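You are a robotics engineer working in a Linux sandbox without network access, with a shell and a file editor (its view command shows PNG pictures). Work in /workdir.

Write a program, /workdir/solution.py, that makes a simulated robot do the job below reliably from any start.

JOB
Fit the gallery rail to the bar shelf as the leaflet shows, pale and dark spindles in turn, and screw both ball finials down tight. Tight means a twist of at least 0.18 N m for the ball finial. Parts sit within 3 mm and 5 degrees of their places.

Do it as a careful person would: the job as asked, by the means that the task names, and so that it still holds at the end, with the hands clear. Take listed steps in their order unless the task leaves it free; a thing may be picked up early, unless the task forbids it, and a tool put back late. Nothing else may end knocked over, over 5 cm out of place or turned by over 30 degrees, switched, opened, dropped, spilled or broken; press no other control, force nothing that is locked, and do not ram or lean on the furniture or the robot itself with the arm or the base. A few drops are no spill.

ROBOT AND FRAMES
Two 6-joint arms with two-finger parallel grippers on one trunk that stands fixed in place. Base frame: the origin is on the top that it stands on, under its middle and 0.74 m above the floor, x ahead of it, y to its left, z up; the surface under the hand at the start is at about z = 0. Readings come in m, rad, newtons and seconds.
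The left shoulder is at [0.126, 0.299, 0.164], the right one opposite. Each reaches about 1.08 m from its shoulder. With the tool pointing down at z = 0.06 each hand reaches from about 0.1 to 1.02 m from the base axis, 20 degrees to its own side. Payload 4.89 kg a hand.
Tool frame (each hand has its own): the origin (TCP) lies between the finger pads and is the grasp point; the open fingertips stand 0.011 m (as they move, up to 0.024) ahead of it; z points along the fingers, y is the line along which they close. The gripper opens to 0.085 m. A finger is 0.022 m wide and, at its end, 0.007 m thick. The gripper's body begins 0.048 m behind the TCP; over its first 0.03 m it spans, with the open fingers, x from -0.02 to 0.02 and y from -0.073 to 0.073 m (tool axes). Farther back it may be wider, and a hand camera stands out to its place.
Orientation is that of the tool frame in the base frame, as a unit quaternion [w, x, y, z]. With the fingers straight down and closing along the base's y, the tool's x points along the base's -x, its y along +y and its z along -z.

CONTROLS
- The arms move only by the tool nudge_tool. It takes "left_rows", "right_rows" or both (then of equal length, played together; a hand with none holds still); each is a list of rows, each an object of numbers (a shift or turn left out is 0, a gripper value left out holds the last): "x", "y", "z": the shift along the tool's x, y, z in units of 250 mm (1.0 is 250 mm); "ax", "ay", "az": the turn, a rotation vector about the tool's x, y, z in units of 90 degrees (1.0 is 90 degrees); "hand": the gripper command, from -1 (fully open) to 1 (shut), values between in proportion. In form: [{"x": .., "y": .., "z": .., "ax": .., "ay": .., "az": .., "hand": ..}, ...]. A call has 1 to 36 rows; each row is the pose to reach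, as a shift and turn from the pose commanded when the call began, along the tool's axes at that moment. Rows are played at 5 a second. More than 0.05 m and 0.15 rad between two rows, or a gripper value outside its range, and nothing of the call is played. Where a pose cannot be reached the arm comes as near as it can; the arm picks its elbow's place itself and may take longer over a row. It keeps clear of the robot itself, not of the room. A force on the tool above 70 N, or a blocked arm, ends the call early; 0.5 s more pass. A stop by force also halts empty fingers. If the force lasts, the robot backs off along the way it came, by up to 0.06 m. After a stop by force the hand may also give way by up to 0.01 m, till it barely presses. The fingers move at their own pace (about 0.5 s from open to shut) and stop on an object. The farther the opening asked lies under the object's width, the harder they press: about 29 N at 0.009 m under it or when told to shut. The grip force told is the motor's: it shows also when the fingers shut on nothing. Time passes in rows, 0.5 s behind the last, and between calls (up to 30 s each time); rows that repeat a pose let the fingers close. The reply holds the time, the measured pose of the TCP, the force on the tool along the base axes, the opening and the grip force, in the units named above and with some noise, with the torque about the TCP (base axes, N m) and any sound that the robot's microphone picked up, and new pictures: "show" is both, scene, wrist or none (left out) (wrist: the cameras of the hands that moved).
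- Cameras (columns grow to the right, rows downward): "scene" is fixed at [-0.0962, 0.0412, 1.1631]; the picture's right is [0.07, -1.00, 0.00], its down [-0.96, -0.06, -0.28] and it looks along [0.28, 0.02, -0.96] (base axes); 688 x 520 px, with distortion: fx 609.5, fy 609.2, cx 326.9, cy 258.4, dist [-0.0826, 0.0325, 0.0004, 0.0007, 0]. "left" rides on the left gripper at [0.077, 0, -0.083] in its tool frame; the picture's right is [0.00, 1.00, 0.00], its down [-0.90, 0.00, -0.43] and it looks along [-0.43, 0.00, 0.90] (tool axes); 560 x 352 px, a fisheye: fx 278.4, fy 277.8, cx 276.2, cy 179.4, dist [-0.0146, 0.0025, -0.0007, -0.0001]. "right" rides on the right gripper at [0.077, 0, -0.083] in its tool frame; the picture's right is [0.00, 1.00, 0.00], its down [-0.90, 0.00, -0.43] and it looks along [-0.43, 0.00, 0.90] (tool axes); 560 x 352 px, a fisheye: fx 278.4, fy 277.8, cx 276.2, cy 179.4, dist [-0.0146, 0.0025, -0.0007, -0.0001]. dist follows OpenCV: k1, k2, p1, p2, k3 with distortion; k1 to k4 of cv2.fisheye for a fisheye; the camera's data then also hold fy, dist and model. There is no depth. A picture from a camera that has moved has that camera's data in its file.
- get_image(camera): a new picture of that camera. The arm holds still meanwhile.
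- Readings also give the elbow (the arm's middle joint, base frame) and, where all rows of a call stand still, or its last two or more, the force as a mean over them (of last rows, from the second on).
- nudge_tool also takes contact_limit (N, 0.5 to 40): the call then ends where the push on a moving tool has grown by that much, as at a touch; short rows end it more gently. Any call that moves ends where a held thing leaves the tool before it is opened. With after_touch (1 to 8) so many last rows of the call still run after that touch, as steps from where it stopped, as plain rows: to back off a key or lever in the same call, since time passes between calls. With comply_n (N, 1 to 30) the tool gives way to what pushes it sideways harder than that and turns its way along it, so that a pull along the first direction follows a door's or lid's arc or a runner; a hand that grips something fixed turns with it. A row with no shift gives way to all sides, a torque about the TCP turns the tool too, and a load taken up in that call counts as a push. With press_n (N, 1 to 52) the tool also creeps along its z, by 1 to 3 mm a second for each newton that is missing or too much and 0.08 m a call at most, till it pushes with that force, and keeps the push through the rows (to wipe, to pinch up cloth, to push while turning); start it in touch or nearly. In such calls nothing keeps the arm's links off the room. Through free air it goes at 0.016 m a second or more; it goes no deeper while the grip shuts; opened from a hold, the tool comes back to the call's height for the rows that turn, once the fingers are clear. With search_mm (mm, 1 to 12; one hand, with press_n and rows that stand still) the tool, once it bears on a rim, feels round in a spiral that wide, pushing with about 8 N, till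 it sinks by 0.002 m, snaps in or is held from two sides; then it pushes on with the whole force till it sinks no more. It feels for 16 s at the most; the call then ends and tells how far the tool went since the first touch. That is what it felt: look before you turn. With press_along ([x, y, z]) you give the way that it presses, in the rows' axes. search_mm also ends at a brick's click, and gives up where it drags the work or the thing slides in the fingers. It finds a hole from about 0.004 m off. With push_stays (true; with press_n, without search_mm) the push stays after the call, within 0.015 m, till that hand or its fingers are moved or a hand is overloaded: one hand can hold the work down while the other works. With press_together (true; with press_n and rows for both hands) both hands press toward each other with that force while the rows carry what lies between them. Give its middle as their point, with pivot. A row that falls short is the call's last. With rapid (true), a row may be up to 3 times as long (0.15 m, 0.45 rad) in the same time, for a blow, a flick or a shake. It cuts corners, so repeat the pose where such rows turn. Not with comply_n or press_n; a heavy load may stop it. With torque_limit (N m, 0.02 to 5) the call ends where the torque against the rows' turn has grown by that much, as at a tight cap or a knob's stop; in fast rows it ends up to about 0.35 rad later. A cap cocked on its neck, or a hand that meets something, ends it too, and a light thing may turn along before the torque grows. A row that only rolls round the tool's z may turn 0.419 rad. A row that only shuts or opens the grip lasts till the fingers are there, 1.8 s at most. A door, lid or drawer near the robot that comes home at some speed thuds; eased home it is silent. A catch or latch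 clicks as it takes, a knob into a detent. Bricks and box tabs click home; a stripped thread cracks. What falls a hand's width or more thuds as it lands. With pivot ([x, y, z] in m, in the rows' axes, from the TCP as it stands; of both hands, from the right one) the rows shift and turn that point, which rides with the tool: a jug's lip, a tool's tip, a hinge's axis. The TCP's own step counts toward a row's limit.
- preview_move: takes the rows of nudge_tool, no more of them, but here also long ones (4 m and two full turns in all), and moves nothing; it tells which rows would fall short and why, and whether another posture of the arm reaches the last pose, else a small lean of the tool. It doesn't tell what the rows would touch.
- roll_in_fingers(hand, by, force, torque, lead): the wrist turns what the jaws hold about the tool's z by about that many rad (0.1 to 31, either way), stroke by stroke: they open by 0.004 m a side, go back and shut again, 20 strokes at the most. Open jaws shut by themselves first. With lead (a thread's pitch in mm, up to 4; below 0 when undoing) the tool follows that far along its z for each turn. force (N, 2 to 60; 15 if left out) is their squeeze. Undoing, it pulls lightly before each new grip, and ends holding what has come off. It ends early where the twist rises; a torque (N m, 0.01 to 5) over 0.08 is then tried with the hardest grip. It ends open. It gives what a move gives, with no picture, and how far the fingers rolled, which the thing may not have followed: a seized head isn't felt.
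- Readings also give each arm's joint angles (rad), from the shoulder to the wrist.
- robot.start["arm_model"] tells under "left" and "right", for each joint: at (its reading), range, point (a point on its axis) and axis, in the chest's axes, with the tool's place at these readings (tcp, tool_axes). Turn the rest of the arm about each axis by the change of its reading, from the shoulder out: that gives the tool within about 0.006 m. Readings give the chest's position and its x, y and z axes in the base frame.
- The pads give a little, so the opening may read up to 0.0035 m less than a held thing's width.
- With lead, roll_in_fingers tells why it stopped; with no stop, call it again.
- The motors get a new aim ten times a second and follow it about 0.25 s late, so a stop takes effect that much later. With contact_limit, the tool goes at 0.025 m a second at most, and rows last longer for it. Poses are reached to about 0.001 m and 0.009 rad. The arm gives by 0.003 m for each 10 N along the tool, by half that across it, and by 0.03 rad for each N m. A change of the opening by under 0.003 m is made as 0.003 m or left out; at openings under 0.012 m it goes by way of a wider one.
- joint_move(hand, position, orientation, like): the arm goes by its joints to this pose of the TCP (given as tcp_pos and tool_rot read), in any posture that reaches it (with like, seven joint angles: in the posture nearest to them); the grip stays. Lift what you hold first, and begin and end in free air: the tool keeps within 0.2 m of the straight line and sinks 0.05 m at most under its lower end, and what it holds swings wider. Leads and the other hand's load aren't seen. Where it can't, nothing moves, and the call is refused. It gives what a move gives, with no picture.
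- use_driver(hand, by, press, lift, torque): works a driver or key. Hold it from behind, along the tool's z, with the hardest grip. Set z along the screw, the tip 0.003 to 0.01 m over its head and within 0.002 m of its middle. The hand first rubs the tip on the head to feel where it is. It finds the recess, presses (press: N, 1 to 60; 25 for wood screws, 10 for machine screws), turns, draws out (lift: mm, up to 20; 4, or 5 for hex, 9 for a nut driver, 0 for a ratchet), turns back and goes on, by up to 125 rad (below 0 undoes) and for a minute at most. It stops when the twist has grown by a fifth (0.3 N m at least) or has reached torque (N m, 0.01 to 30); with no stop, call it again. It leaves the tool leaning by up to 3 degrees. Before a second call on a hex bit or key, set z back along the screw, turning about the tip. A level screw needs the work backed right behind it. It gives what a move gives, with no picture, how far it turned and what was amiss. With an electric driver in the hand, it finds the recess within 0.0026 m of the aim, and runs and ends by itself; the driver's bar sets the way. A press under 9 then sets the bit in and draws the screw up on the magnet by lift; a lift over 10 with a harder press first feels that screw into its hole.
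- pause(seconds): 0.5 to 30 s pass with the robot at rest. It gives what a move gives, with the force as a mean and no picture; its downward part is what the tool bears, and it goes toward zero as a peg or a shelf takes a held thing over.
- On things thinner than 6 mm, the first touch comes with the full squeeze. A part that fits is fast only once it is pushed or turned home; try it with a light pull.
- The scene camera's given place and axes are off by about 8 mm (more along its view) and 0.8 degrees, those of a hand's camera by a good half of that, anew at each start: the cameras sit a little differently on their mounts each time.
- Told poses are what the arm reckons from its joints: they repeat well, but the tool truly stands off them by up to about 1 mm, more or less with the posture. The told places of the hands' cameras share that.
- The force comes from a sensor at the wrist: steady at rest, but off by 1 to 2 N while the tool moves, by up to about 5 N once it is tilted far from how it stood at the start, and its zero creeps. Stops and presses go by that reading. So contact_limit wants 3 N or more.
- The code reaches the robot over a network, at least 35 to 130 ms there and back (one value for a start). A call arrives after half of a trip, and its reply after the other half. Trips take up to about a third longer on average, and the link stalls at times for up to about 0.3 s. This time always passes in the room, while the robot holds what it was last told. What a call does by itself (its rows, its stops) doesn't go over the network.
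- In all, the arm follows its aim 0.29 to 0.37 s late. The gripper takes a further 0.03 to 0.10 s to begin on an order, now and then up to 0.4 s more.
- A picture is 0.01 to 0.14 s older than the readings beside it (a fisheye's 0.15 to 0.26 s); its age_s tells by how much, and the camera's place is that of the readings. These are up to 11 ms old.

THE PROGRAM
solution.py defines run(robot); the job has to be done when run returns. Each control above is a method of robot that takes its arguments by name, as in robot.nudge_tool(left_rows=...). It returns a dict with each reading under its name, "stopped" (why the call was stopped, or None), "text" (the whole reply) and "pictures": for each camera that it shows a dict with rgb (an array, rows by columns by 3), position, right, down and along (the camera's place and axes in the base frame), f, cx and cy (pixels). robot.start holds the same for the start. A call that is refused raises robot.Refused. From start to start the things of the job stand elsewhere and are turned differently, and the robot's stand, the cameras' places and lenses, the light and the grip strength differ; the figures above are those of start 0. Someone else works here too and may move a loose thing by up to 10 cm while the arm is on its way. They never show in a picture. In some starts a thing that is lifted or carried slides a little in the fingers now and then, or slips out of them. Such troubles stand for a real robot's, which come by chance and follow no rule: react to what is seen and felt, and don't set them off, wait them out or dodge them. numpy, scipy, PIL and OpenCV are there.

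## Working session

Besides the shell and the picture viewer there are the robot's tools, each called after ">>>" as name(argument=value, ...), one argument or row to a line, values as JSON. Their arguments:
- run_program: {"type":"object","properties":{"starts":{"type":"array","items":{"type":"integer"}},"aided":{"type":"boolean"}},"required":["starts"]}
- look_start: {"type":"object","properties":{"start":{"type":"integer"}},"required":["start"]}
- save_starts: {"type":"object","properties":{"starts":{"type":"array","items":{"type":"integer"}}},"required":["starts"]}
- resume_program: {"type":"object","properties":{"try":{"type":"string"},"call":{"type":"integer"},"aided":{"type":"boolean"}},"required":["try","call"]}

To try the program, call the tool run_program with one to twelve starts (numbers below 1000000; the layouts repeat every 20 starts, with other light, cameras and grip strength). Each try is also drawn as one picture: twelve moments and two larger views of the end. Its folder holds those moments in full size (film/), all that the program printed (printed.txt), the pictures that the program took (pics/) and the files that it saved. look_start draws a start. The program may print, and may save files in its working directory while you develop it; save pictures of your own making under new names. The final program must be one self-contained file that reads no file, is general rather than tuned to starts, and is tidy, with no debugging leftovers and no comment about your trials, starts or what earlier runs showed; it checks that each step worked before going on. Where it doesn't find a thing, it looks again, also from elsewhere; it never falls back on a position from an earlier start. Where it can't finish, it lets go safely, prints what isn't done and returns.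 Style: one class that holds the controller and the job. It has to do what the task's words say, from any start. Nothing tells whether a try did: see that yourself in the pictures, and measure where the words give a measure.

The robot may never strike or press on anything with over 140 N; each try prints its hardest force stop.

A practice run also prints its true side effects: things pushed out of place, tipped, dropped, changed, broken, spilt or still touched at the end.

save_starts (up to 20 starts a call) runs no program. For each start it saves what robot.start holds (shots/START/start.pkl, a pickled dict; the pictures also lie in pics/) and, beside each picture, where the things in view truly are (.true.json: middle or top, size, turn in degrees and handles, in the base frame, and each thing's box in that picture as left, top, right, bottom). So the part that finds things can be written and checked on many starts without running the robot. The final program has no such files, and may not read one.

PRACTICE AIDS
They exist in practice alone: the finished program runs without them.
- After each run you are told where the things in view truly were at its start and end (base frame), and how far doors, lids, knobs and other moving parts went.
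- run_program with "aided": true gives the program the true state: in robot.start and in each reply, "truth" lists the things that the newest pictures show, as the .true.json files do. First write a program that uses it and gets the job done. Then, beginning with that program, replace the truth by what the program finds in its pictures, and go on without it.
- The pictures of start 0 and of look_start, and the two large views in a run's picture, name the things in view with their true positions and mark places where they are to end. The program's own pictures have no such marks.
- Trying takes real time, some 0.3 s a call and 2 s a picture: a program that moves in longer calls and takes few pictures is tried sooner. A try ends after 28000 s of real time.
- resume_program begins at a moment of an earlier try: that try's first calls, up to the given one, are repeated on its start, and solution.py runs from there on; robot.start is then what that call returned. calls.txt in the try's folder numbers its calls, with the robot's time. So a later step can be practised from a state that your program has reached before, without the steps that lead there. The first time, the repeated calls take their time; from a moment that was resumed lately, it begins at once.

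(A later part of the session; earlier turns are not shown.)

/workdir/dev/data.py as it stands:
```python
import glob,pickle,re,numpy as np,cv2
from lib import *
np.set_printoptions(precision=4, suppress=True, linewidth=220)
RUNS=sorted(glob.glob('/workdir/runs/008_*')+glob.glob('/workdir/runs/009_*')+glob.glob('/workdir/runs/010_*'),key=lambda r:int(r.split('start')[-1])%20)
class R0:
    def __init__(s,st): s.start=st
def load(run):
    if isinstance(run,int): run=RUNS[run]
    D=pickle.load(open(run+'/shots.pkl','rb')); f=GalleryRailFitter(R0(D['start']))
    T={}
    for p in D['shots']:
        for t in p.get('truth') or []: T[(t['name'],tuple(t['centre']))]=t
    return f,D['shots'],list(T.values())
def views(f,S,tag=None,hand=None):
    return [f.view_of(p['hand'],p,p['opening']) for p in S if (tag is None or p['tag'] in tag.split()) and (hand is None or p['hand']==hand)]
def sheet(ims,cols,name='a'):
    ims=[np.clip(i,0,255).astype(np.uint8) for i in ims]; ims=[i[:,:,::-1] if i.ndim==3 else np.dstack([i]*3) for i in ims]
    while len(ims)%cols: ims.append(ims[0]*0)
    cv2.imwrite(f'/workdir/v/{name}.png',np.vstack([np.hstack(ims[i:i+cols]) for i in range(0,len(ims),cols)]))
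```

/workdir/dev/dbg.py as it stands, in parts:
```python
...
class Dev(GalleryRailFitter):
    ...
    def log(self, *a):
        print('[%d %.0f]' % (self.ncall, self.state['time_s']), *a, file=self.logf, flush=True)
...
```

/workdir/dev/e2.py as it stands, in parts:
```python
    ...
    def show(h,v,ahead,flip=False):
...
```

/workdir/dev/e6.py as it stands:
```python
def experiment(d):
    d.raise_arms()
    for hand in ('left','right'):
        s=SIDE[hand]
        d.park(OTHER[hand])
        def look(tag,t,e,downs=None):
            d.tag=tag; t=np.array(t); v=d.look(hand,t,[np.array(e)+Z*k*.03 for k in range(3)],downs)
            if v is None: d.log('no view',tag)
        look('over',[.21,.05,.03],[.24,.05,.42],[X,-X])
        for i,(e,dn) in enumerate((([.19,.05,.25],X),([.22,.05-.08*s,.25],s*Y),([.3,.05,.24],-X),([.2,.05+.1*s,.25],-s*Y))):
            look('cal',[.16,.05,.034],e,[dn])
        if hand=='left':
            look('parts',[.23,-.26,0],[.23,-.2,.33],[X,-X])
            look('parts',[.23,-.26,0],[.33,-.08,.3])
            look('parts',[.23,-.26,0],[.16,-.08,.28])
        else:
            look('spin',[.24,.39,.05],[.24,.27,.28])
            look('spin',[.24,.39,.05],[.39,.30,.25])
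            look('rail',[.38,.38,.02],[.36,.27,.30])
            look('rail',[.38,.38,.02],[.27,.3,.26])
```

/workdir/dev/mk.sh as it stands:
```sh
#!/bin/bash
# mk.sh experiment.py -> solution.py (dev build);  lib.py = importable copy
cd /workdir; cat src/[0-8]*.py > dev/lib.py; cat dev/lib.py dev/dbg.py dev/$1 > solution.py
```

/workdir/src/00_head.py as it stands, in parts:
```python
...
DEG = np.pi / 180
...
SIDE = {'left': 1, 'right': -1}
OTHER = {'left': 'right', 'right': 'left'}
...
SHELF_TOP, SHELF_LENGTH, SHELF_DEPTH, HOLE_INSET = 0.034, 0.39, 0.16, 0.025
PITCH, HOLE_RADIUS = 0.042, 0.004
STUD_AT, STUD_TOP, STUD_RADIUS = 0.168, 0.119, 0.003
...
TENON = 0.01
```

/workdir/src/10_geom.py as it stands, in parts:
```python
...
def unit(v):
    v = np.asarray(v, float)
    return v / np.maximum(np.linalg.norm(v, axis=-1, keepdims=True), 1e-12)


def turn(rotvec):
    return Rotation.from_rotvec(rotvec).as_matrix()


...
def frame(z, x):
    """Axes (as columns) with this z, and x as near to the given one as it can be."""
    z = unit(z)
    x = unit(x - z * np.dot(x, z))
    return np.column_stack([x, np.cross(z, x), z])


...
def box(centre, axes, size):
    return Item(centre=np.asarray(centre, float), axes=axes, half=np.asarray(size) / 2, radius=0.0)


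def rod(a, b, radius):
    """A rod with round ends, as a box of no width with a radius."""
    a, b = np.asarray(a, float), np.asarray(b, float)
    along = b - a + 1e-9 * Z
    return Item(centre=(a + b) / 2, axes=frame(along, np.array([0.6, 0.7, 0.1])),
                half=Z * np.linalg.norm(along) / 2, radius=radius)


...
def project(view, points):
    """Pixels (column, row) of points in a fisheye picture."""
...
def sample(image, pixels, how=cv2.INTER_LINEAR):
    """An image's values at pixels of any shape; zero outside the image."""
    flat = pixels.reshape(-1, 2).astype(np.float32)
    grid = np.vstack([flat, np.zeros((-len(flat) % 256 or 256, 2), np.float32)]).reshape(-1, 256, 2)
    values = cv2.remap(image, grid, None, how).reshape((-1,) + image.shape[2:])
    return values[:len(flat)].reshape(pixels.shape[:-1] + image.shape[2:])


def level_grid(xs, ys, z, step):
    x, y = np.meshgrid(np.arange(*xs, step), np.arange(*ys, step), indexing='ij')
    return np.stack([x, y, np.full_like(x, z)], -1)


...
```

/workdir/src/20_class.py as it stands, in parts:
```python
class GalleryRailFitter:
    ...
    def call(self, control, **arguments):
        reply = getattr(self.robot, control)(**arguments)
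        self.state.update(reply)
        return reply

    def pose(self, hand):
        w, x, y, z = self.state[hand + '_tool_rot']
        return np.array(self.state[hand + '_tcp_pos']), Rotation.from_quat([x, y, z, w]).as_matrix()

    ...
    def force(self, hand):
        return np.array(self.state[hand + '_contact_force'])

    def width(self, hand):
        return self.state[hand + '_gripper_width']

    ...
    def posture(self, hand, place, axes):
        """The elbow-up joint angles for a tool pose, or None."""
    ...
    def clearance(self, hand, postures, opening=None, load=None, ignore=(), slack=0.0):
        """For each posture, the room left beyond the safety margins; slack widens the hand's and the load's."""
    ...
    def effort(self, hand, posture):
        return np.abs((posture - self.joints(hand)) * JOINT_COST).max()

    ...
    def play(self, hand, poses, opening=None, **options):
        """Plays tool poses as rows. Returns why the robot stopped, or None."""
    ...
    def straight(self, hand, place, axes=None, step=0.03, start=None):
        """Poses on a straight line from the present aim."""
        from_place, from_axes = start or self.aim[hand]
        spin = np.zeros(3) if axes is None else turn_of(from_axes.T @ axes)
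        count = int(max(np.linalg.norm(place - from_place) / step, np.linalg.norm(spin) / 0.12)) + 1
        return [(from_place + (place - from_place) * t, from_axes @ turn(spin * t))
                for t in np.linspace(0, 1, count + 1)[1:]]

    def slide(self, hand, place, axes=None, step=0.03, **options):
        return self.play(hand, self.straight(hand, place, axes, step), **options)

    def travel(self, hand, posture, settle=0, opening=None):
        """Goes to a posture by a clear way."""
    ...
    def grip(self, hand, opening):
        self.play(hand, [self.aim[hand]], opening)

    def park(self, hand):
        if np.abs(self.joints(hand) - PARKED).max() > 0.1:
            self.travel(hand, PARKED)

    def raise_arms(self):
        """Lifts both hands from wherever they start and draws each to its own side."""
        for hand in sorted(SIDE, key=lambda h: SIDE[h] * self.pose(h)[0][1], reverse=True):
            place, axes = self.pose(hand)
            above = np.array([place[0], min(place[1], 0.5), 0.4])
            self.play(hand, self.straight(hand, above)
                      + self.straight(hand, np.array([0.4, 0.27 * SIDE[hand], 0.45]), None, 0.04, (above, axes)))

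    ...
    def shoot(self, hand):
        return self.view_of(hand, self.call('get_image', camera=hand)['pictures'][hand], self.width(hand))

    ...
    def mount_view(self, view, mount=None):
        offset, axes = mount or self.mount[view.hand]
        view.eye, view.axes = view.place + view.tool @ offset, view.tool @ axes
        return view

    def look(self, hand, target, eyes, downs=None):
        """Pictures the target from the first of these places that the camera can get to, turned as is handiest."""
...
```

View /workdir/v/a.png

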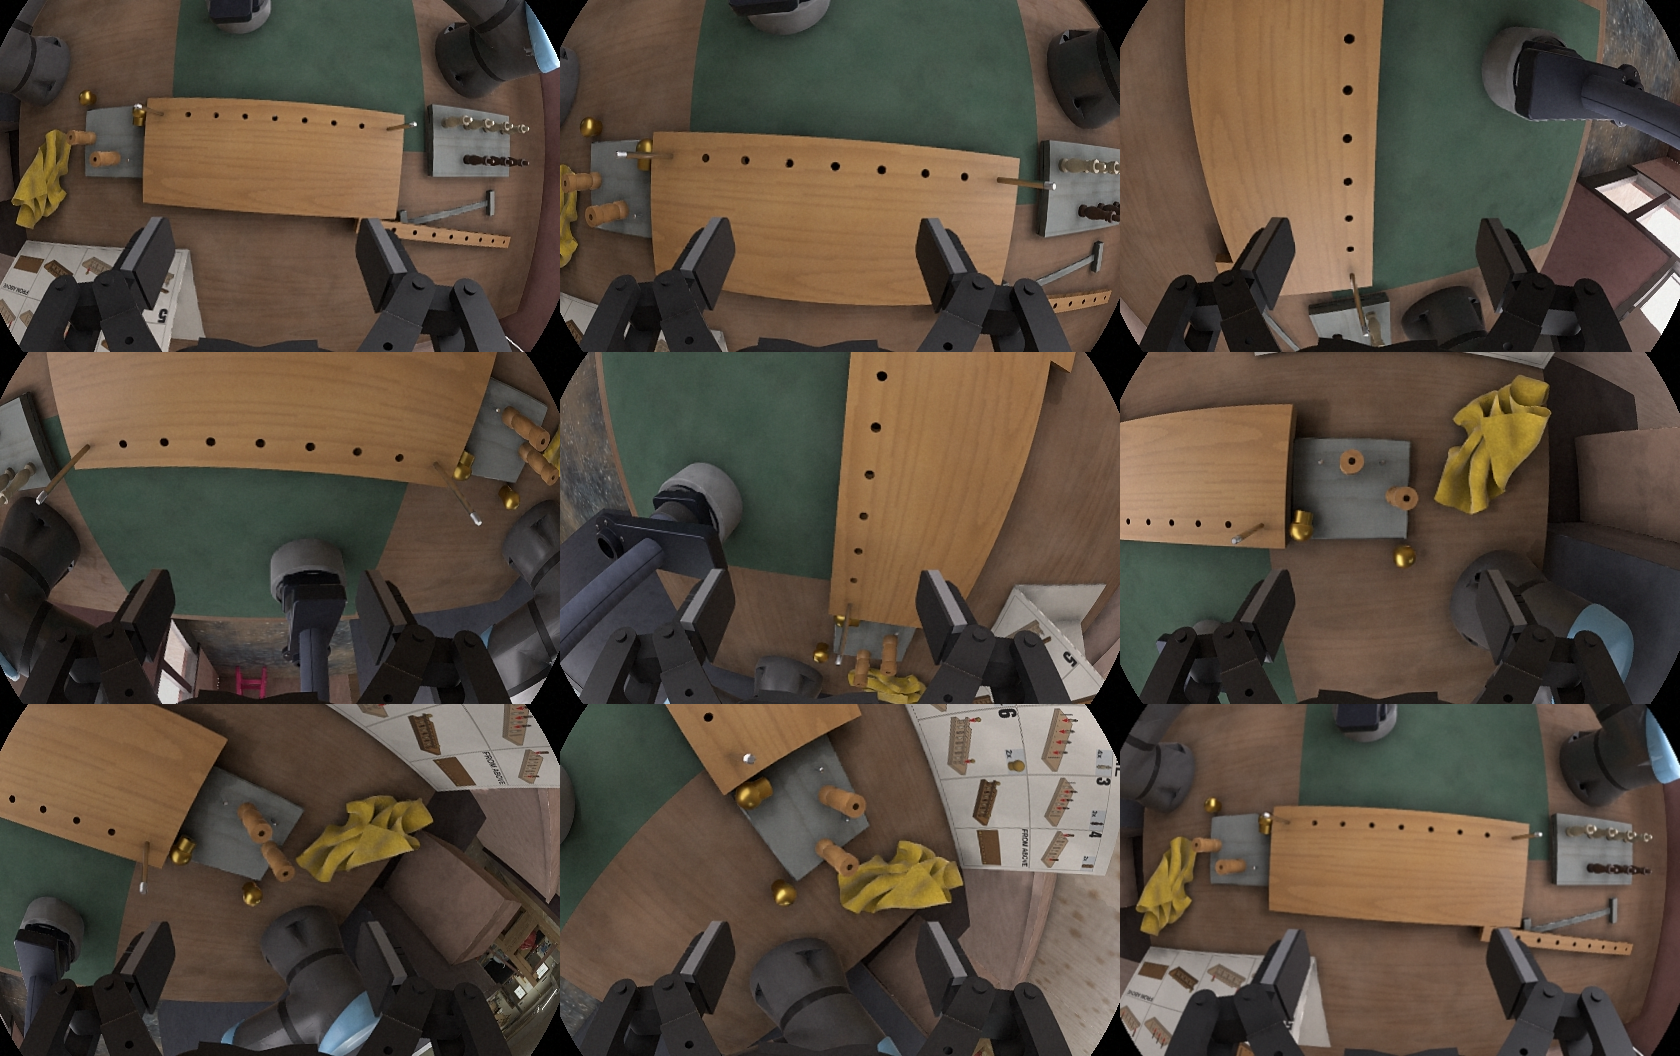

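```bash
cd /workdir && cat > src/12_fit.py <<'E'


def patches(view, grid):
    """The picture laid out on a grid of points, and where it has anything to show."""
    pixels = project(view, grid)
    return sample(view.rgb, pixels), sample(view.free, pixels) > 0.99


def ring(radius, count):
    angles = np.arange(count) * 2 * np.pi / count
    return radius * np.column_stack([np.cos(angles), np.sin(angles), np.zeros(count)])


def dark_spots(view, grid, radius):
    """Where a level grid of 1 mm shows holes: spots much darker than all of a ring round them."""
    rgb, seen = patches(view, grid)
    red = cv2.GaussianBlur(rgb[..., 0], (0, 0), 1.2) + 4
    size = round(radius * 1000)
    rim = cv2.circle(np.zeros((2 * size + 1,) * 2, np.uint8), (size, size), size, 1)
    depth = cv2.GaussianBlur(np.maximum(1 - red / cv2.erode(red * seen + 1, rim), 0), (0, 0), 1)
    return grid[(depth > 0.25) & (depth == cv2.dilate(depth, np.ones((11, 11))))]


def rows_of_holes(spots, count):
    """(middle, direction) of each straight row of so many spots, one pitch apart."""
    rows, tree = [], cKDTree(spots)
    for a, b in combinations(spots, 2):
        if abs(np.linalg.norm(b - a) / (PITCH * (count - 1)) - 1) < 0.05:
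            misses, nearest = tree.query(np.linspace(a, b, count))
            if misses.max() < 0.003:
                rows.append((spots[nearest].mean(0), unit(b - a)))
    return rows


def edge_marks(view, points, outward, reach, strength):
    """Looks across an outline for its edge: the pixels found, the directions looked in, and how clear each edge is."""
    pixels = project(view, points)
    across = unit(project(view, points + 1e-4 * outward) - pixels)
    steps = np.arange(-reach - 1.5, reach + 1.6, 0.5)
    lines = pixels[:, None] + across[:, None] * steps[:, None]
    colours = sample(view.rgb, lines)
    score = strength(colours[:, :-4], colours[:, 4:])
    steps = steps[2:-2]
    best = np.argmax(score[:, 1:-1] * (1 - 0.3 * (steps[1:-1] / reach) ** 2), 1) + 1
    before, peak, after = (score[np.arange(len(score)), best + k] for k in (-1, 0, 1))
    shift = steps[best] + np.clip(0.25 * (before - after) / np.minimum(before - 2 * peak + after, -1e-6), -0.5, 0.5)
    seen = sample(view.free, lines).min(1) > 0.99
    return pixels + across * shift[:, None], across, np.clip(peak, 0, 1) * seen


def fit_outline(views, outline, spread, reaches, strength, start=None):
    """Fits parameters, each zero within its spread, so that outline(parameters, view) lies on the pictures' edges.

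    The outline gives the view to use, points, their outward directions and weights. Returns the parameters and the
    share of the outline that lies on a clear edge.
    """
    found = np.zeros(len(spread)) if start is None else start / spread
    for reach in reaches:
        marks = []
        for view in views:
            view, points, outward, weights = outline(found * spread, view)
            pixels, across, clear = edge_marks(view, points, outward, reach, strength)
            marks.append((pixels, across, clear * weights, weights * (sample(view.free, pixels) > 0.99)))

        def misses(scaled):
            outlines = (outline(scaled * spread, view) for view in views)
            return np.concatenate([((project(view, points) - pixels) * across).sum(1)
                                   for (view, points, *_), (pixels, across, *_) in zip(outlines, marks)])

        clear = np.concatenate([mark[2] for mark in marks])
        for _ in range(3):
            miss = misses(found)
            slopes = np.column_stack([misses(found + 1e-3 * step) - miss for step in np.eye(len(found))]) / 1e-3
            weights = clear / (1 + (miss / max(reach / 3, 0.6)) ** 2)
            found = found - np.linalg.solve(slopes.T @ (slopes * weights[:, None]) + np.eye(len(found)),
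                                            slopes.T @ (miss * weights) + found)
    on_edge = np.minimum(2 * clear, 1) * (np.abs(misses(found)) < 1)
    return found * spread, on_edge.sum() / max(sum(mark[3].sum() for mark in marks), 1)


def darker_inside(inner, outer):
    return 2 * (outer[..., 0] - inner[..., 0]) / (outer[..., 0].max(1, keepdims=True) + 10)
E
cat > src/30_shelf.py <<'E'

    # ------------------------------------------------------------ the shelf

    @staticmethod
    def on_shelf(shelf, along, across=0.0, up=0.0):
        """A point given from the middle hole: along the row, across it toward the shelf's body, and up."""
        return shelf.place + np.stack(np.broadcast_arrays(along, across, up), -1) @ shelf.axes.T

    def spot_shelf(self, view):
        """The shelf is the row of seven holes that has a broad field of the same wood on one side."""
        best = None
        spots = dark_spots(view, level_grid((0.0, 0.5), (-0.32, 0.42), SHELF_TOP, 0.001), 0.008)
        for (middle, along), side in product(rows_of_holes(spots, 7), (1, -1)):
            shelf = Item(place=middle, axes=frame(Z, side * along))
            near = patches(view, self.on_shelf(shelf, (np.arange(6) - 2.5) * PITCH))[0]
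            field, seen = patches(view, self.on_shelf(shelf, *np.mgrid[-0.17:0.171:0.02, 0.02:0.121:0.02]))
            shelf.wood = np.median(near, 0)
            alike = np.mean(np.abs(np.log((field[seen] + 10) / (shelf.wood + 10))).max(-1) < 0.25)
            if alike > (best[0] if best else 0.7):
                best = (alike, shelf)
        return best and best[1]

    def calibrate(self, hand, views, shelf):
        """Fits the camera's mount and the shelf's pose together to the holes in these views."""
        rim = np.tile(ring(1, 16), (7, 1))
        holes = np.repeat((np.arange(7) - 3) * PITCH, 16)[:, None] * X
        offset, axes = self.told_mount[hand]

        def mount(p):
            return offset + p[:3], axes @ turn(p[3:6])

        def outline(p, view):
            turned = turn(p[9] * Z) @ shelf.axes
            points = shelf.place + p[6:9] + (holes + (HOLE_RADIUS + p[10]) * rim) @ turned.T
            return self.mount_view(view, mount(p)), points, rim @ turned.T, 1.0

        spread = np.array([0.004] * 3 + [0.01] * 3 + [0.01, 0.01, 0.001, 0.03, 0.0005])
        # The holes are first paired by their middles, which works from farther off than their rims do.
        pairs = []
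        for view in views:
            grid = self.on_shelf(shelf, *np.mgrid[-0.15:0.15:0.001, -0.025:0.025:0.001])
            spots = dark_spots(self.mount_view(view, self.told_mount[hand]), grid, 0.008)
            number = np.round((spots - shelf.place) @ shelf.axes[:, 0] / PITCH).astype(int)
            pairs.append((np.clip(number + 3, 0, 6), project(view, spots)))

        def misses(scaled):
            outlines = (outline(scaled * spread, view) for view in views)
            return np.concatenate([(project(view, points.reshape(7, -1, 3).mean(1))[numbers] - pixels).ravel()
                                   for (view, points, *_), (numbers, pixels) in zip(outlines, pairs)] + [scaled])

        rough = least_squares(misses, np.zeros(len(spread)), loss='soft_l1').x * spread
        p, share = fit_outline(views, outline, spread, (2, 1.5, 1.5), darker_inside, rough)
        self.mount[hand] = mount(p)
        shelf.place, shelf.axes = shelf.place + p[6:9], turn(p[9] * Z) @ shelf.axes
        return share, p
E
dev/mk.sh e6.py; cd dev; cat > t.py <<'E'
from data import *
import time
for n in range(20):
    f,S,T=load(n); t=[t for t in T if t['name']=='bar shelf'][0]
    out=[]
    for hand in SIDE:
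        t0=time.time()
        sh=f.spot_shelf(views(f,S,'over',hand)[0])
        if sh is None: print(n,hand,'none'); continue
        share,p=f.calibrate(hand,views(f,S,'over cal',hand),sh)
        loc=(np.array(t['centre'])-sh.place)@sh.axes
        print(n,hand[0],'%.2f'%share,np.round(p[:6]*1000,1),np.round(sh.place*1000,1),'%.2f'%(np.arctan2(sh.axes[1,0],sh.axes[0,0])/DEG),t['yaw'],np.round(loc[:2]*1000,1),'r%.2f'%(4+p[10]*1000),'%.1fs'%(time.time()-t0))
E
python t.py
```

```text
0 l 0.99 [-1.7  4.8 -3.7 -8.5 11.4  0.4] [196.1  56.4  33.1] -93.91 -94.0 [-0.4 55. ] r3.94 0.2s
0 r 1.00 [ 3.6 -1.6 -5.8 -4.9  4.6  4.5] [196.2  56.9  34.6] -93.95 -94.0 [ 0.1 54.9] r3.76 0.1s
1 l 0.99 [-4.8 -2.1 12.1 -3.8  1.6 -2. ] [165.9  36.5  34.1] -91.54 -91.0 [ 0.1 55.1] r3.83 0.1s
1 r 1.00 [-1.3 -1.   4.2 -7.2 -3.9 -0.8] [165.9  35.8  34.1] -91.30 -91.0 [-0.5 55.1] r3.82 0.1s
2 l 1.00 [ 0.9 -0.5  2.3 -9.   1.2  1.5] [127.1  49.   34.1] -92.70 -93.0 [ 0.5 55. ] r3.89 0.1s
2 r 1.00 [-3.   1.2 -2.8 -3.5 -2.1 -4.1] [128.7  49.7  34.4] -92.63 -93.0 [ 1.2 53.4] r3.39 0.1s
3 l 1.00 [-1.9 -3.6 -1.   8.5  1.6 -4.3] [156.4  86.1  33.6] -94.22 -94.0 [ 0.1 54.7] r3.72 0.1s
3 r 1.00 [ 2.4  0.5  3.6 -2.7  5.6 10. ] [156.2  86.9  34.8] -94.25 -94.0 [ 0.8 55. ] r3.57 0.1s
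4 l 1.00 [ 1.6  0.9 -7.4  1.4 -0.4  4.5] [113.6  94.7  34.1] -97.35 -97.0 [ 0.7 55. ] r3.69 0.1s
4 r 1.00 [  2.8   0.7   2.  -10.5   4.2   3.9] [113.3  94.6  34.5] -96.89 -97.0 [ 1.  55.2] r3.73 0.1s
5 l 1.00 [-6.2  1.1 -4.7  1.7 11.5  5.5] [133.9  98.7  34.4] -92.34 -92.0 [ 0.5 54.2] r3.72 0.1s
5 r 1.00 [ 5.8 -0.5 -2.1 -5.6  6.8  0.5] [132.3  98.1  33.4] -92.35 -92.0 [-0.2 55.8] r3.92 0.1s
6 l 0.99 [ -0.5   0.6   4.2   8.3 -10.6  -5.3] [151.7 -16.   34. ] -84.45 -84.0 [-0.7 54.6] r3.56 0.1s
6 r 0.99 [ 0.3 -4.2 -1.8 -1.4 -0.1 -5.2] [151.  -15.8  34. ] -84.65 -84.0 [-0.7 55.3] r3.87 0.1s
7 l 1.00 [-2.8  4.5  4.6 -2.6 -0.9 -2.3] [219.3  99.2  33.8] 95.09 95.0 [-0.4 54.5] r3.81 0.1s
7 r 0.99 [-1.6 -2.  -0.8 -8.7  1.8  2.3] [218.9  99.2  33.6] 95.00 95.0 [-0.5 54.1] r3.81 0.1s
8 l 1.00 [-1.9  1.2 -4.3 -1.2 10.2  8.3] [160.7  56.3  33.9] -103.16 -103.0 [-0.3 55.6] r3.73 0.1s
8 r 1.00 [ -4.   -3.1   1.9  -1.  -11.1  -4.8] [161.3  56.5  34. ] -103.05 -103.0 [ 0.  55.1] r3.84 0.1s
9 l 1.00 [ 2.2 -0.7  1.4 -1.1  3.2 -0.7] [150.4  92.   34.3] -87.95 -88.0 [-0.1 54.7] r3.90 0.1s
9 r 1.00 [ 1.1 -2.1 -5.4  7.4 -8.  -2.1] [149.4  92.9  33. ] -88.16 -88.0 [ 0.7 55.6] r3.46 0.1s
10 l 1.00 [-6.4 -1.9  2.9 -1.7 -5.9  1.5] [124.9  88.   33.9] -94.50 -94.0 [ 0.6 55.3] r3.89 0.1s
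10 r 1.00 [ 1.   4.6 -5.6  5.3 -4.   1. ] [125.   87.9  33.7] -94.52 -94.0 [ 0.6 55.3] r3.92 0.1s
11 l 1.00 [  1.1  -0.2 -10.3  -4.7  -2.8  -3.4] [144.4  92.4  33.9] -93.83 -94.0 [-0.2 54.7] r3.64 0.1s
11 r 1.00 [ 3.5 -3.3 -2.1  7.5 -6.3  3.5] [144.9  92.6  34.3] -93.90 -94.0 [-0.1 54.2] r3.66 0.1s
12 l 1.00 [-2.9 -0.9  5.3 -0.3  0.4 -5.2] [153.2  42.3  35.2] -88.97 -89.0 [-0.7 54.9] r3.78 0.1s
12 r 1.00 [-8.8 -3.3  3.2  2.8  6.7  3.4] [153.2  42.3  34.9] -89.11 -89.0 [-0.9 54.8] r3.92 0.1s
13 l 0.99 [ 1.7 -3.8 -6.7  2.4  4.3 -4. ] [171.9  42.8  32.7] -91.75 -92.0 [ 0.1 55.1] r3.83 0.1s
13 r 0.99 [ 4.4 -2.7 -9.9  3.1  4.9  0.5] [172.3  42.7  34. ] -91.38 -92.0 [ 0.4 54.8] r3.64 0.1s
14 l 1.00 [ 4.8  2.  -6.2 -0.8  2.6  5.9] [142.1 103.7  33.5] -95.91 -96.0 [ 0.  55.2] r3.43 0.1s
14 r 1.00 [ 5.5  1.1 -2.3 -4.1  2.6  3.4] [142.1 103.5  33.5] -96.12 -96.0 [-0.4 55.2] r3.55 0.1s
15 l 1.00 [ 0.3  3.8 -3.5  2.8  5.5 -0.6] [146.8  30.4  33.7] -82.78 -83.0 [ 0.2 54.6] r3.71 0.1s
15 r 1.00 [-5.9 -5.2  0.2 -9.2 -2.4  3.2] [146.2  30.8  33.8] -82.78 -83.0 [ 0.7 55.1] r3.61 0.1s
16 l 1.00 [-1.9  0.2  5.6 -2.7 -4.3  5.2] [159.4  70.4  33.8] -104.01 -104.0 [ 0.3 54.3] r3.77 0.1s
16 r 1.00 [-0.2  3.2 -2.7  0.7  0.   1.9] [159.2  70.6  33.6] -104.32 -104.0 [ 0.2 54.5] r3.94 0.1s
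17 l 1.00 [ -5.3   0.3  -1.1 -10.3  -0.7  -3.6] [170.4  46.5  34.5] -89.38 -89.0 [ 0.1 54.6] r3.77 0.1s
17 r 1.00 [ 1.1 -1.   0.4 -4.9  6.7 -0.2] [170.   46.8  34.7] -89.51 -89.0 [ 0.3 55. ] r3.95 0.1s
18 l 1.00 [-0.6 -1.6  0.2  1.6  2.2 -4.7] [173.2  41.6  33.7] -91.51 -91.0 [-0.9 54.8] r3.83 0.1s
18 r 0.99 [-0.3  0.   0.3  3.8  8.6  9.5] [172.6  42.   34.1] -91.59 -91.0 [-0.5 55.4] r3.92 0.1s
19 l 1.00 [-0.6  2.2 -4.  -6.1  0.4  2.7] [129.7  35.8  33.7] -90.08 -90.0 [-0.3 55.3] r3.59 0.1s
19 r 0.99 [ 2.5 -3.8 -3.2 -0.3  4.4 -2. ] [129.8  34.9  33.8] -89.70 -90.0 [-0.8 55.2] r3.50 0.1s
```

```bash
cd /workdir/dev; cat > t.py <<'E'
from data import *
for n in range(20):
    f,S,T=load(n); s=''
    for t in T:
        if t['name'] in('end post','ball finial'): s+=' %s(%d,%d,%d t%d)'%(t['name'][0],*np.round(np.array(t['centre'])*1000),t['tilt'])
        if t['name']=='hand rail': s+=' R(%d,%d,%d y%d t%d)'%(*np.round(np.array(t['centre'])*1000),t['yaw'],t['tilt'])
        if t['name']=='spindle block': s+=' B(%d,%d y%d)'%(*np.round(np.array(t['centre'][:2])*1000),t['yaw'])
    print(n,s)
E
python t.py; ls ../start0/pics ../v
```

```text
0  e(212,-265,39 t0) e(248,-212,39 t0) R(387,366,17 y-100 t3) b(180,-155,22 t81) b(139,-274,17 t0) B(220,415 y-90)
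1  e(326,-253,39 t0) e(223,-191,39 t0) R(426,419,15 y81 t2) b(276,-198,22 t81) b(266,-366,13 t81) B(270,365 y-90)
2  e(317,-320,11 t90) e(147,-319,30 t0) R(354,383,21 y-90 t0) b(147,-173,13 t81) b(243,-174,17 t0) B(235,376 y-93)
3  e(230,-258,39 t0) e(228,-126,36 t20) R(371,391,21 y-96 t0) b(170,-266,22 t78) b(279,-319,13 t81) B(220,415 y-90)
4  e(290,-290,30 t0) e(256,-190,39 t0) R(325,378,12 y-88 t90) b(176,-211,22 t81) b(129,-237,13 t81) B(222,418 y-88)
5  e(307,-118,11 t90) e(245,-322,13 t86) R(371,475,21 y79 t0) b(166,-168,22 t79) b(152,-288,15 t113) B(231,425 y-95)
6  e(250,-298,39 t0) e(227,-425,12 t87) R(371,364,21 y90 t0) b(164,-260,22 t81) b(217,-242,22 t81) B(234,320 y-87)
7  e(318,-155,11 t90) e(256,-219,39 t0) R(394,392,12 y-88 t90) b(175,-191,22 t81) b(145,-284,13 t80) B(235,426 y-93)
8  e(232,-381,11 t90) e(320,-311,39 t0) R(389,405,21 y-89 t0) b(240,-225,26 t0) b(367,-180,13 t81) B(270,365 y-90)
9  e(270,-180,39 t0) e(259,-267,39 t0) R(381,412,21 y-86 t0) b(171,-155,22 t81) b(293,-143,17 t0) B(220,415 y-90)
10  e(248,-196,39 t0) e(269,-277,39 t0) R(360,338,21 y-100 t0) b(168,-267,22 t81) b(300,-198,13 t81) B(237,416 y-91)
11  e(252,-213,39 t0) e(206,-279,39 t0) R(351,382,21 y-93 t0) b(150,-148,15 t117) b(140,-233,17 t0) B(227,424 y-87)
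12  e(214,-246,39 t0) e(342,-240,30 t0) R(432,436,21 y-103 t0) b(184,-192,13 t90) b(214,-341,15 t113) B(279,387 y-90)
13  e(307,-191,39 t0) e(313,-234,39 t0) R(427,374,21 y-106 t0) b(253,-233,22 t78) b(279,-346,13 t81) B(270,365 y-90)
14  e(148,-158,30 t0) e(118,-247,11 t90) R(366,362,21 y-98 t0) b(190,-175,26 t0) b(312,-171,13 t81) B(226,425 y-88)
15  e(254,-386,13 t86) e(113,-263,11 t90) R(354,377,21 y-96 t0) b(190,-225,26 t0) b(307,-233,17 t0) B(237,374 y-87)
16  e(221,-207,39 t0) e(185,-299,30 t0) R(379,363,17 y84 t3) b(197,-157,22 t81) b(88,-212,13 t81) B(233,423 y-93)
17  e(327,-193,39 t0) e(367,-275,11 t90) R(435,338,20 y-109 t25) b(240,-164,16 t162) b(274,-367,13 t81) B(270,365 y-90)
18  e(368,-167,11 t90) e(251,-215,39 t0) R(425,408,17 y103 t3) b(237,-289,22 t81) b(320,-350,13 t81) B(281,371 y-91)
19  e(254,-197,39 t0) e(319,-277,11 t90) R(372,361,21 y-89 t0) b(170,-205,22 t80) b(190,-310,22 t81) B(228,387 y-89)
../start0/pics:
000_left.json
000_left.png
000_right.json
000_right.png
000_scene.json
000_scene.png

../v:
a.png
sc0.png
sc1.png
```

```bash
cd /workdir && python - <<'E'
import re
s=open('src/00_head.py').read()
s+='''KINDS = {
    'spindle': Item(width=0.015, height=0.06, profile=np.array([
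        (0, 3.7), (10, 3.7), (10, 8.5), (16, 8.5), (19, 5.5), (32, 9), (56, 5.5), (64, 7), (70, 7), (70, 3.7),
        (83, 3.7)]) / 1000),
    'post': Item(width=0.022, height=0.045, profile=np.array([(0, 11), (60, 11)]) / 1000),
    'finial': Item(width=0.027, height=0.021, profile=np.array([
        (0, 9), (11, 9), (15, 12), (21, 13.5), (27, 12), (32, 7), (34, 1)]) / 1000),
}
'''
open('src/00_head.py','w').write(s)
E
cat > dev/e7.py <<'E'
FLIP=np.diag([-1.,1,-1])
def tool_at(place,paxes,g,spin):
    axes=paxes@turn(spin*Z)@turn(g.lean*Y)@FLIP
    return place+paxes[:,2]*g.height-axes@g.pad,axes
def balls_of(kind,place,axis):
    pr=KINDS[kind].profile; hs=np.arange(0.004,pr[-1,0],0.006)
    return np.column_stack([place+hs[:,None]*axis,np.minimum(np.interp(hs,*pr.T),np.minimum(hs,pr[-1,0]-hs))])
def line(d,hand,place,axes,back):
    qs=[d.posture(hand,place+back*t,axes) for t in np.linspace(0,1,int(np.linalg.norm(back)/.015)+2)]
    return None if any(q is None for q in qs) else np.array(qs)
def best_spin(d,hand,place,paxes,g,opening,up,ignore,load=None):
    out=[]
    for spin in np.arange(0,360,15)*DEG:
        p,a=tool_at(place,paxes,g,spin); qs=line(d,hand,p,a,up*Z)
        if qs is None: continue
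        room=d.clearance(hand,qs,opening,load,ignore).min()
        if room>0: out.append((d.effort(hand,qs[-1])*.002-min(room,.012),spin,p,a,qs[-1]))
    return min(out,key=lambda o:o[0]) if out else None
def setup(d,hands=('left','right')):
    d.raise_arms(); d.sh={}
    for hand in hands:
        s=SIDE[hand]; d.park(OTHER[hand]); d.tag='over'
        vs=[d.look(hand,np.array([.21,.05,.03]),[np.array([.24,.05,.42])],[X,-X])]
        sh=d.spot_shelf(vs[0]); d.tag='cal'
        for e,dn in (([.03,0,.21],X),([.06,-.08*s,.21],s*Y),([.14,0,.2],-X),([.04,.1*s,.21],-s*Y)):
            v=d.look(hand,sh.place,[sh.place+e+Z*k*.03 for k in range(3)],[dn])
            if v: vs.append(v)
        d.log(hand,d.calibrate(hand,vs,sh),sh.place); d.sh[hand]=sh; note(d)
    d.shelf=sh
def note(d):
    if not hasattr(d,'T'): d.T={}
    for p in d.shots:
        for t in p.get('truth') or []: d.T[(t['name'],tuple(t['centre']))]=t
def room_from_truth(d):
    del d.things['unseen']; parts=[]
    for i,t in enumerate(d.T.values()):
        n=t['name']; c=np.array(t['centre'])
        if n=='yellow duster': d.things[n]=[rod(c-[.05,0,0],c+[.05,0,0],.06)]; continue
        ax=turn(t['yaw']*DEG*Z)
        if n=='bar shelf':
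            d.things['shelf']=[box([c[0],c[1],.017],ax,[.39,.16,.034])]
            for k in(-1,1): d.things['stud%d'%k]=[rod(d.on_shelf(d.shelf,k*STUD_AT),d.on_shelf(d.shelf,k*STUD_AT,0,.082),.003)]
        elif n=='peg board': d.things[n]=[box([c[0],c[1],.0045],ax,[.14,.12,.009])]
        elif n=='gallery rail leaflet': d.things['leaflet']=[box(c,ax,t['size'])]
        elif n in('spindle block','rail rest','hand rail'): d.things[n]=[box(c,ax,t['size'])]
        else:
            kind=n.split()[-1]; L=t['size'][2]
            p=Item(name=n+str(i),kind=kind,place=c-Z*L/2,axes=np.eye(3),tilt=t['tilt']); parts.append(p)
            d.things[p.name]=[rod(p.place,p.place+Z*(L-.008),t['size'][0]/2)]
    return parts
def st(d,hand,what=''):
    p,a=d.pose(hand); d.log(what,'pos',p*1000,'F',d.force(hand),'M',np.array(d.state[hand+'_moment']),'w',d.width(hand),'gf',d.state[hand+'_gripper_force'])
def pick(d,hand,part,g,lift=.04):
    op=KINDS[part.kind].width+.018
    b=best_spin(d,hand,part.place,part.axes,g,op,.05,[part.name])
    if b is None: return False
    _,spin,p,a,q=b
    d.travel(hand,q,opening=op); d.play(hand,d.straight(hand,p,step=.015)+[(p,a)]); d.grip(hand,0.0); st(d,hand,'gripped')
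    d.opening[hand]=d.width(hand)
    p2,a2=d.pose(hand); del d.things[part.name]
    lp=a2.T@(part.place-p2); la=a2.T@part.axes[:,2]; lp[1]=0; la[1]=0
    d.load[hand]=Item(kind=part.kind,place=lp,axis=unit(la),balls=balls_of(part.kind,lp,unit(la)),g=g)
    d.slide(hand,p+Z*lift,step=.015); st(d,hand,'lifted'); return True
def over(d,hand,foot,up,ignore):
    L=d.load[hand]; b=best_spin(d,hand,foot,np.eye(3),L.g,KINDS[L.kind].width+.014,up,ignore)
    _,spin,p,a,q=b
    a=turn(np.cross(a@L.axis,Z))@a; p=foot-a@L.place
    d.travel(hand,d.posture(hand,p+up*Z,a),settle=1); return p,a
def release(d,hand,name,foot):
    L=d.load[hand]; d.grip(hand,KINDS[L.kind].width+.014); d.load[hand]=None
    d.slide(hand,d.aim[hand][0]+Z*.06,step=.02)
    d.things[name]=[rod(foot,foot+Z*(KINDS[L.kind].profile[-1,0]-.008),.009)]
def experiment(d):
    setup(d); parts=room_from_truth(d); hand='right'; sh=d.sh[hand]
    pale=sorted([p for p in parts if 'pale' in p.name],key=lambda p:p.place[1]); dark=sorted([p for p in parts if 'dark' in p.name],key=lambda p:p.place[1])
    offs=[(0,0),(0,0),(1,0),(0,1.5),(2.5,0),(0,0),(0,0)]
    for part,k,off in zip(pale+dark,(-3,-1,1,3,-2,0,2),offs):
        for lean in (0,15,-15,25,-25):
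            if pick(d,hand,part,Item(lean=lean*DEG,height=.06,pad=np.array([0,0,.008]))): break
        d.log('spindle',k,'lean',lean,'off',off)
        foot=d.on_shelf(sh,k*PITCH,0,-TENON)+np.array([*off,0])/1000
        p,a=over(d,hand,foot,.03,['shelf']); d.tag='held'; d.shoot(hand)
        d.play(hand,d.straight(hand,p+Z*.014,step=.01)+[(p+Z*.014,a)]*2); st(d,hand,'above')
        d.slide(hand,p-Z*.002,step=.002,contact_limit=4); st(d,hand,'down'); d.log('left',(d.pose(hand)[0]-p)*1000)
        r=d.call('nudge_tool',right_rows=[{}]*5,press_n=10,search_mm=4,press_along=list(map(float,a.T@-Z))); d.aim[hand]=d.pose(hand)
        d.log(r['text'][-600:]); st(d,hand,'searched'); d.log('left',(d.pose(hand)[0]-p)*1000)
        release(d,hand,'s%d'%k,foot)
    d.tag='end'; d.look(hand,sh.place+Z*.04,[sh.place+[.2,0,.15]])
E
dev/mk.sh e7.py
```

```text
(no output)
```

>>> run_program(
  starts=[9],
  aided=true,
)

```text
start 9: the program ran to its end; ended at 276 s after 105 calls; force stops 0; side effects: none; picture: runs/011_start9/film.png
truly, at the start (base frame, m): bar shelf middle [0.205, 0.094, 0.06], turned -88.0 degrees; pale spindle middle [0.19, 0.49, 0.053], turned -90.0 degrees; dark spindle middle [0.25, 0.49, 0.053], turned -90.0 degrees; pale spindle middle [0.19, 0.44, 0.053], turned -90.0 degrees; dark spindle middle [0.25, 0.44, 0.053], turned -90.0 degrees; pale spindle middle [0.19, 0.39, 0.053], turned -90.0 degrees; dark spindle middle [0.25, 0.39, 0.053], turned -90.0 degrees; pale spindle middle [0.19, 0.34, 0.053], turned -90.0 degrees; end post middle [0.27, -0.18, 0.039], turned 9.0 degrees; end post middle [0.259, -0.267, 0.039], turned -94.0 degrees; hand rail middle [0.381, 0.412, 0.021], turned -86.0 degrees; ball finial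 middle [0.171, -0.155, 0.022], turned 130.0 degrees; ball finial middle [0.293, -0.143, 0.017], turned -11.0 degrees; gallery rail leaflet middle [0.503, -0.275, 0.133], turned -92.0 degrees; rail rest middle [0.381, 0.412, 0.007], turned -86.0 degrees
truly, at the end (base frame, m): bar shelf middle [0.206, 0.093, 0.06], turned -88.0 degrees; pale spindle middle [0.155, -0.035, 0.066], turned 15.0 degrees; dark spindle middle [0.154, 0.007, 0.066], turned 75.0 degrees; pale spindle middle [0.152, 0.049, 0.066], turned 28.0 degrees; dark spindle middle [0.151, 0.091, 0.066], turned 164.0 degrees; pale spindle middle [0.15, 0.133, 0.066], turned 172.0 degrees; dark spindle middle [0.149, 0.175, 0.066], turned -74.0 degrees; pale spindle middle [0.147, 0.217, 0.066], turned -113.0 degrees; end post middle [0.27, -0.18, 0.039], turned 9.0 degrees; end post middle [0.259, -0.267, 0.039], turned -94.0 degrees; hand rail middle [0.381, 0.412, 0.021], turned -86.0 degrees; ball finial middle [0.171, -0.155, 0.022], turned 130.0 degrees; ball finial middle [0.293, -0.143, 0.017], turned -11.0 degrees; spindle block middle [0.22, 0.415, 0.011], turned -90.0 degrees; rail rest middle [0.381, 0.412, 0.007], turned -86.0 degrees; peg board middle [0.215, -0.209, 0.012], turned -86.0 degrees
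```

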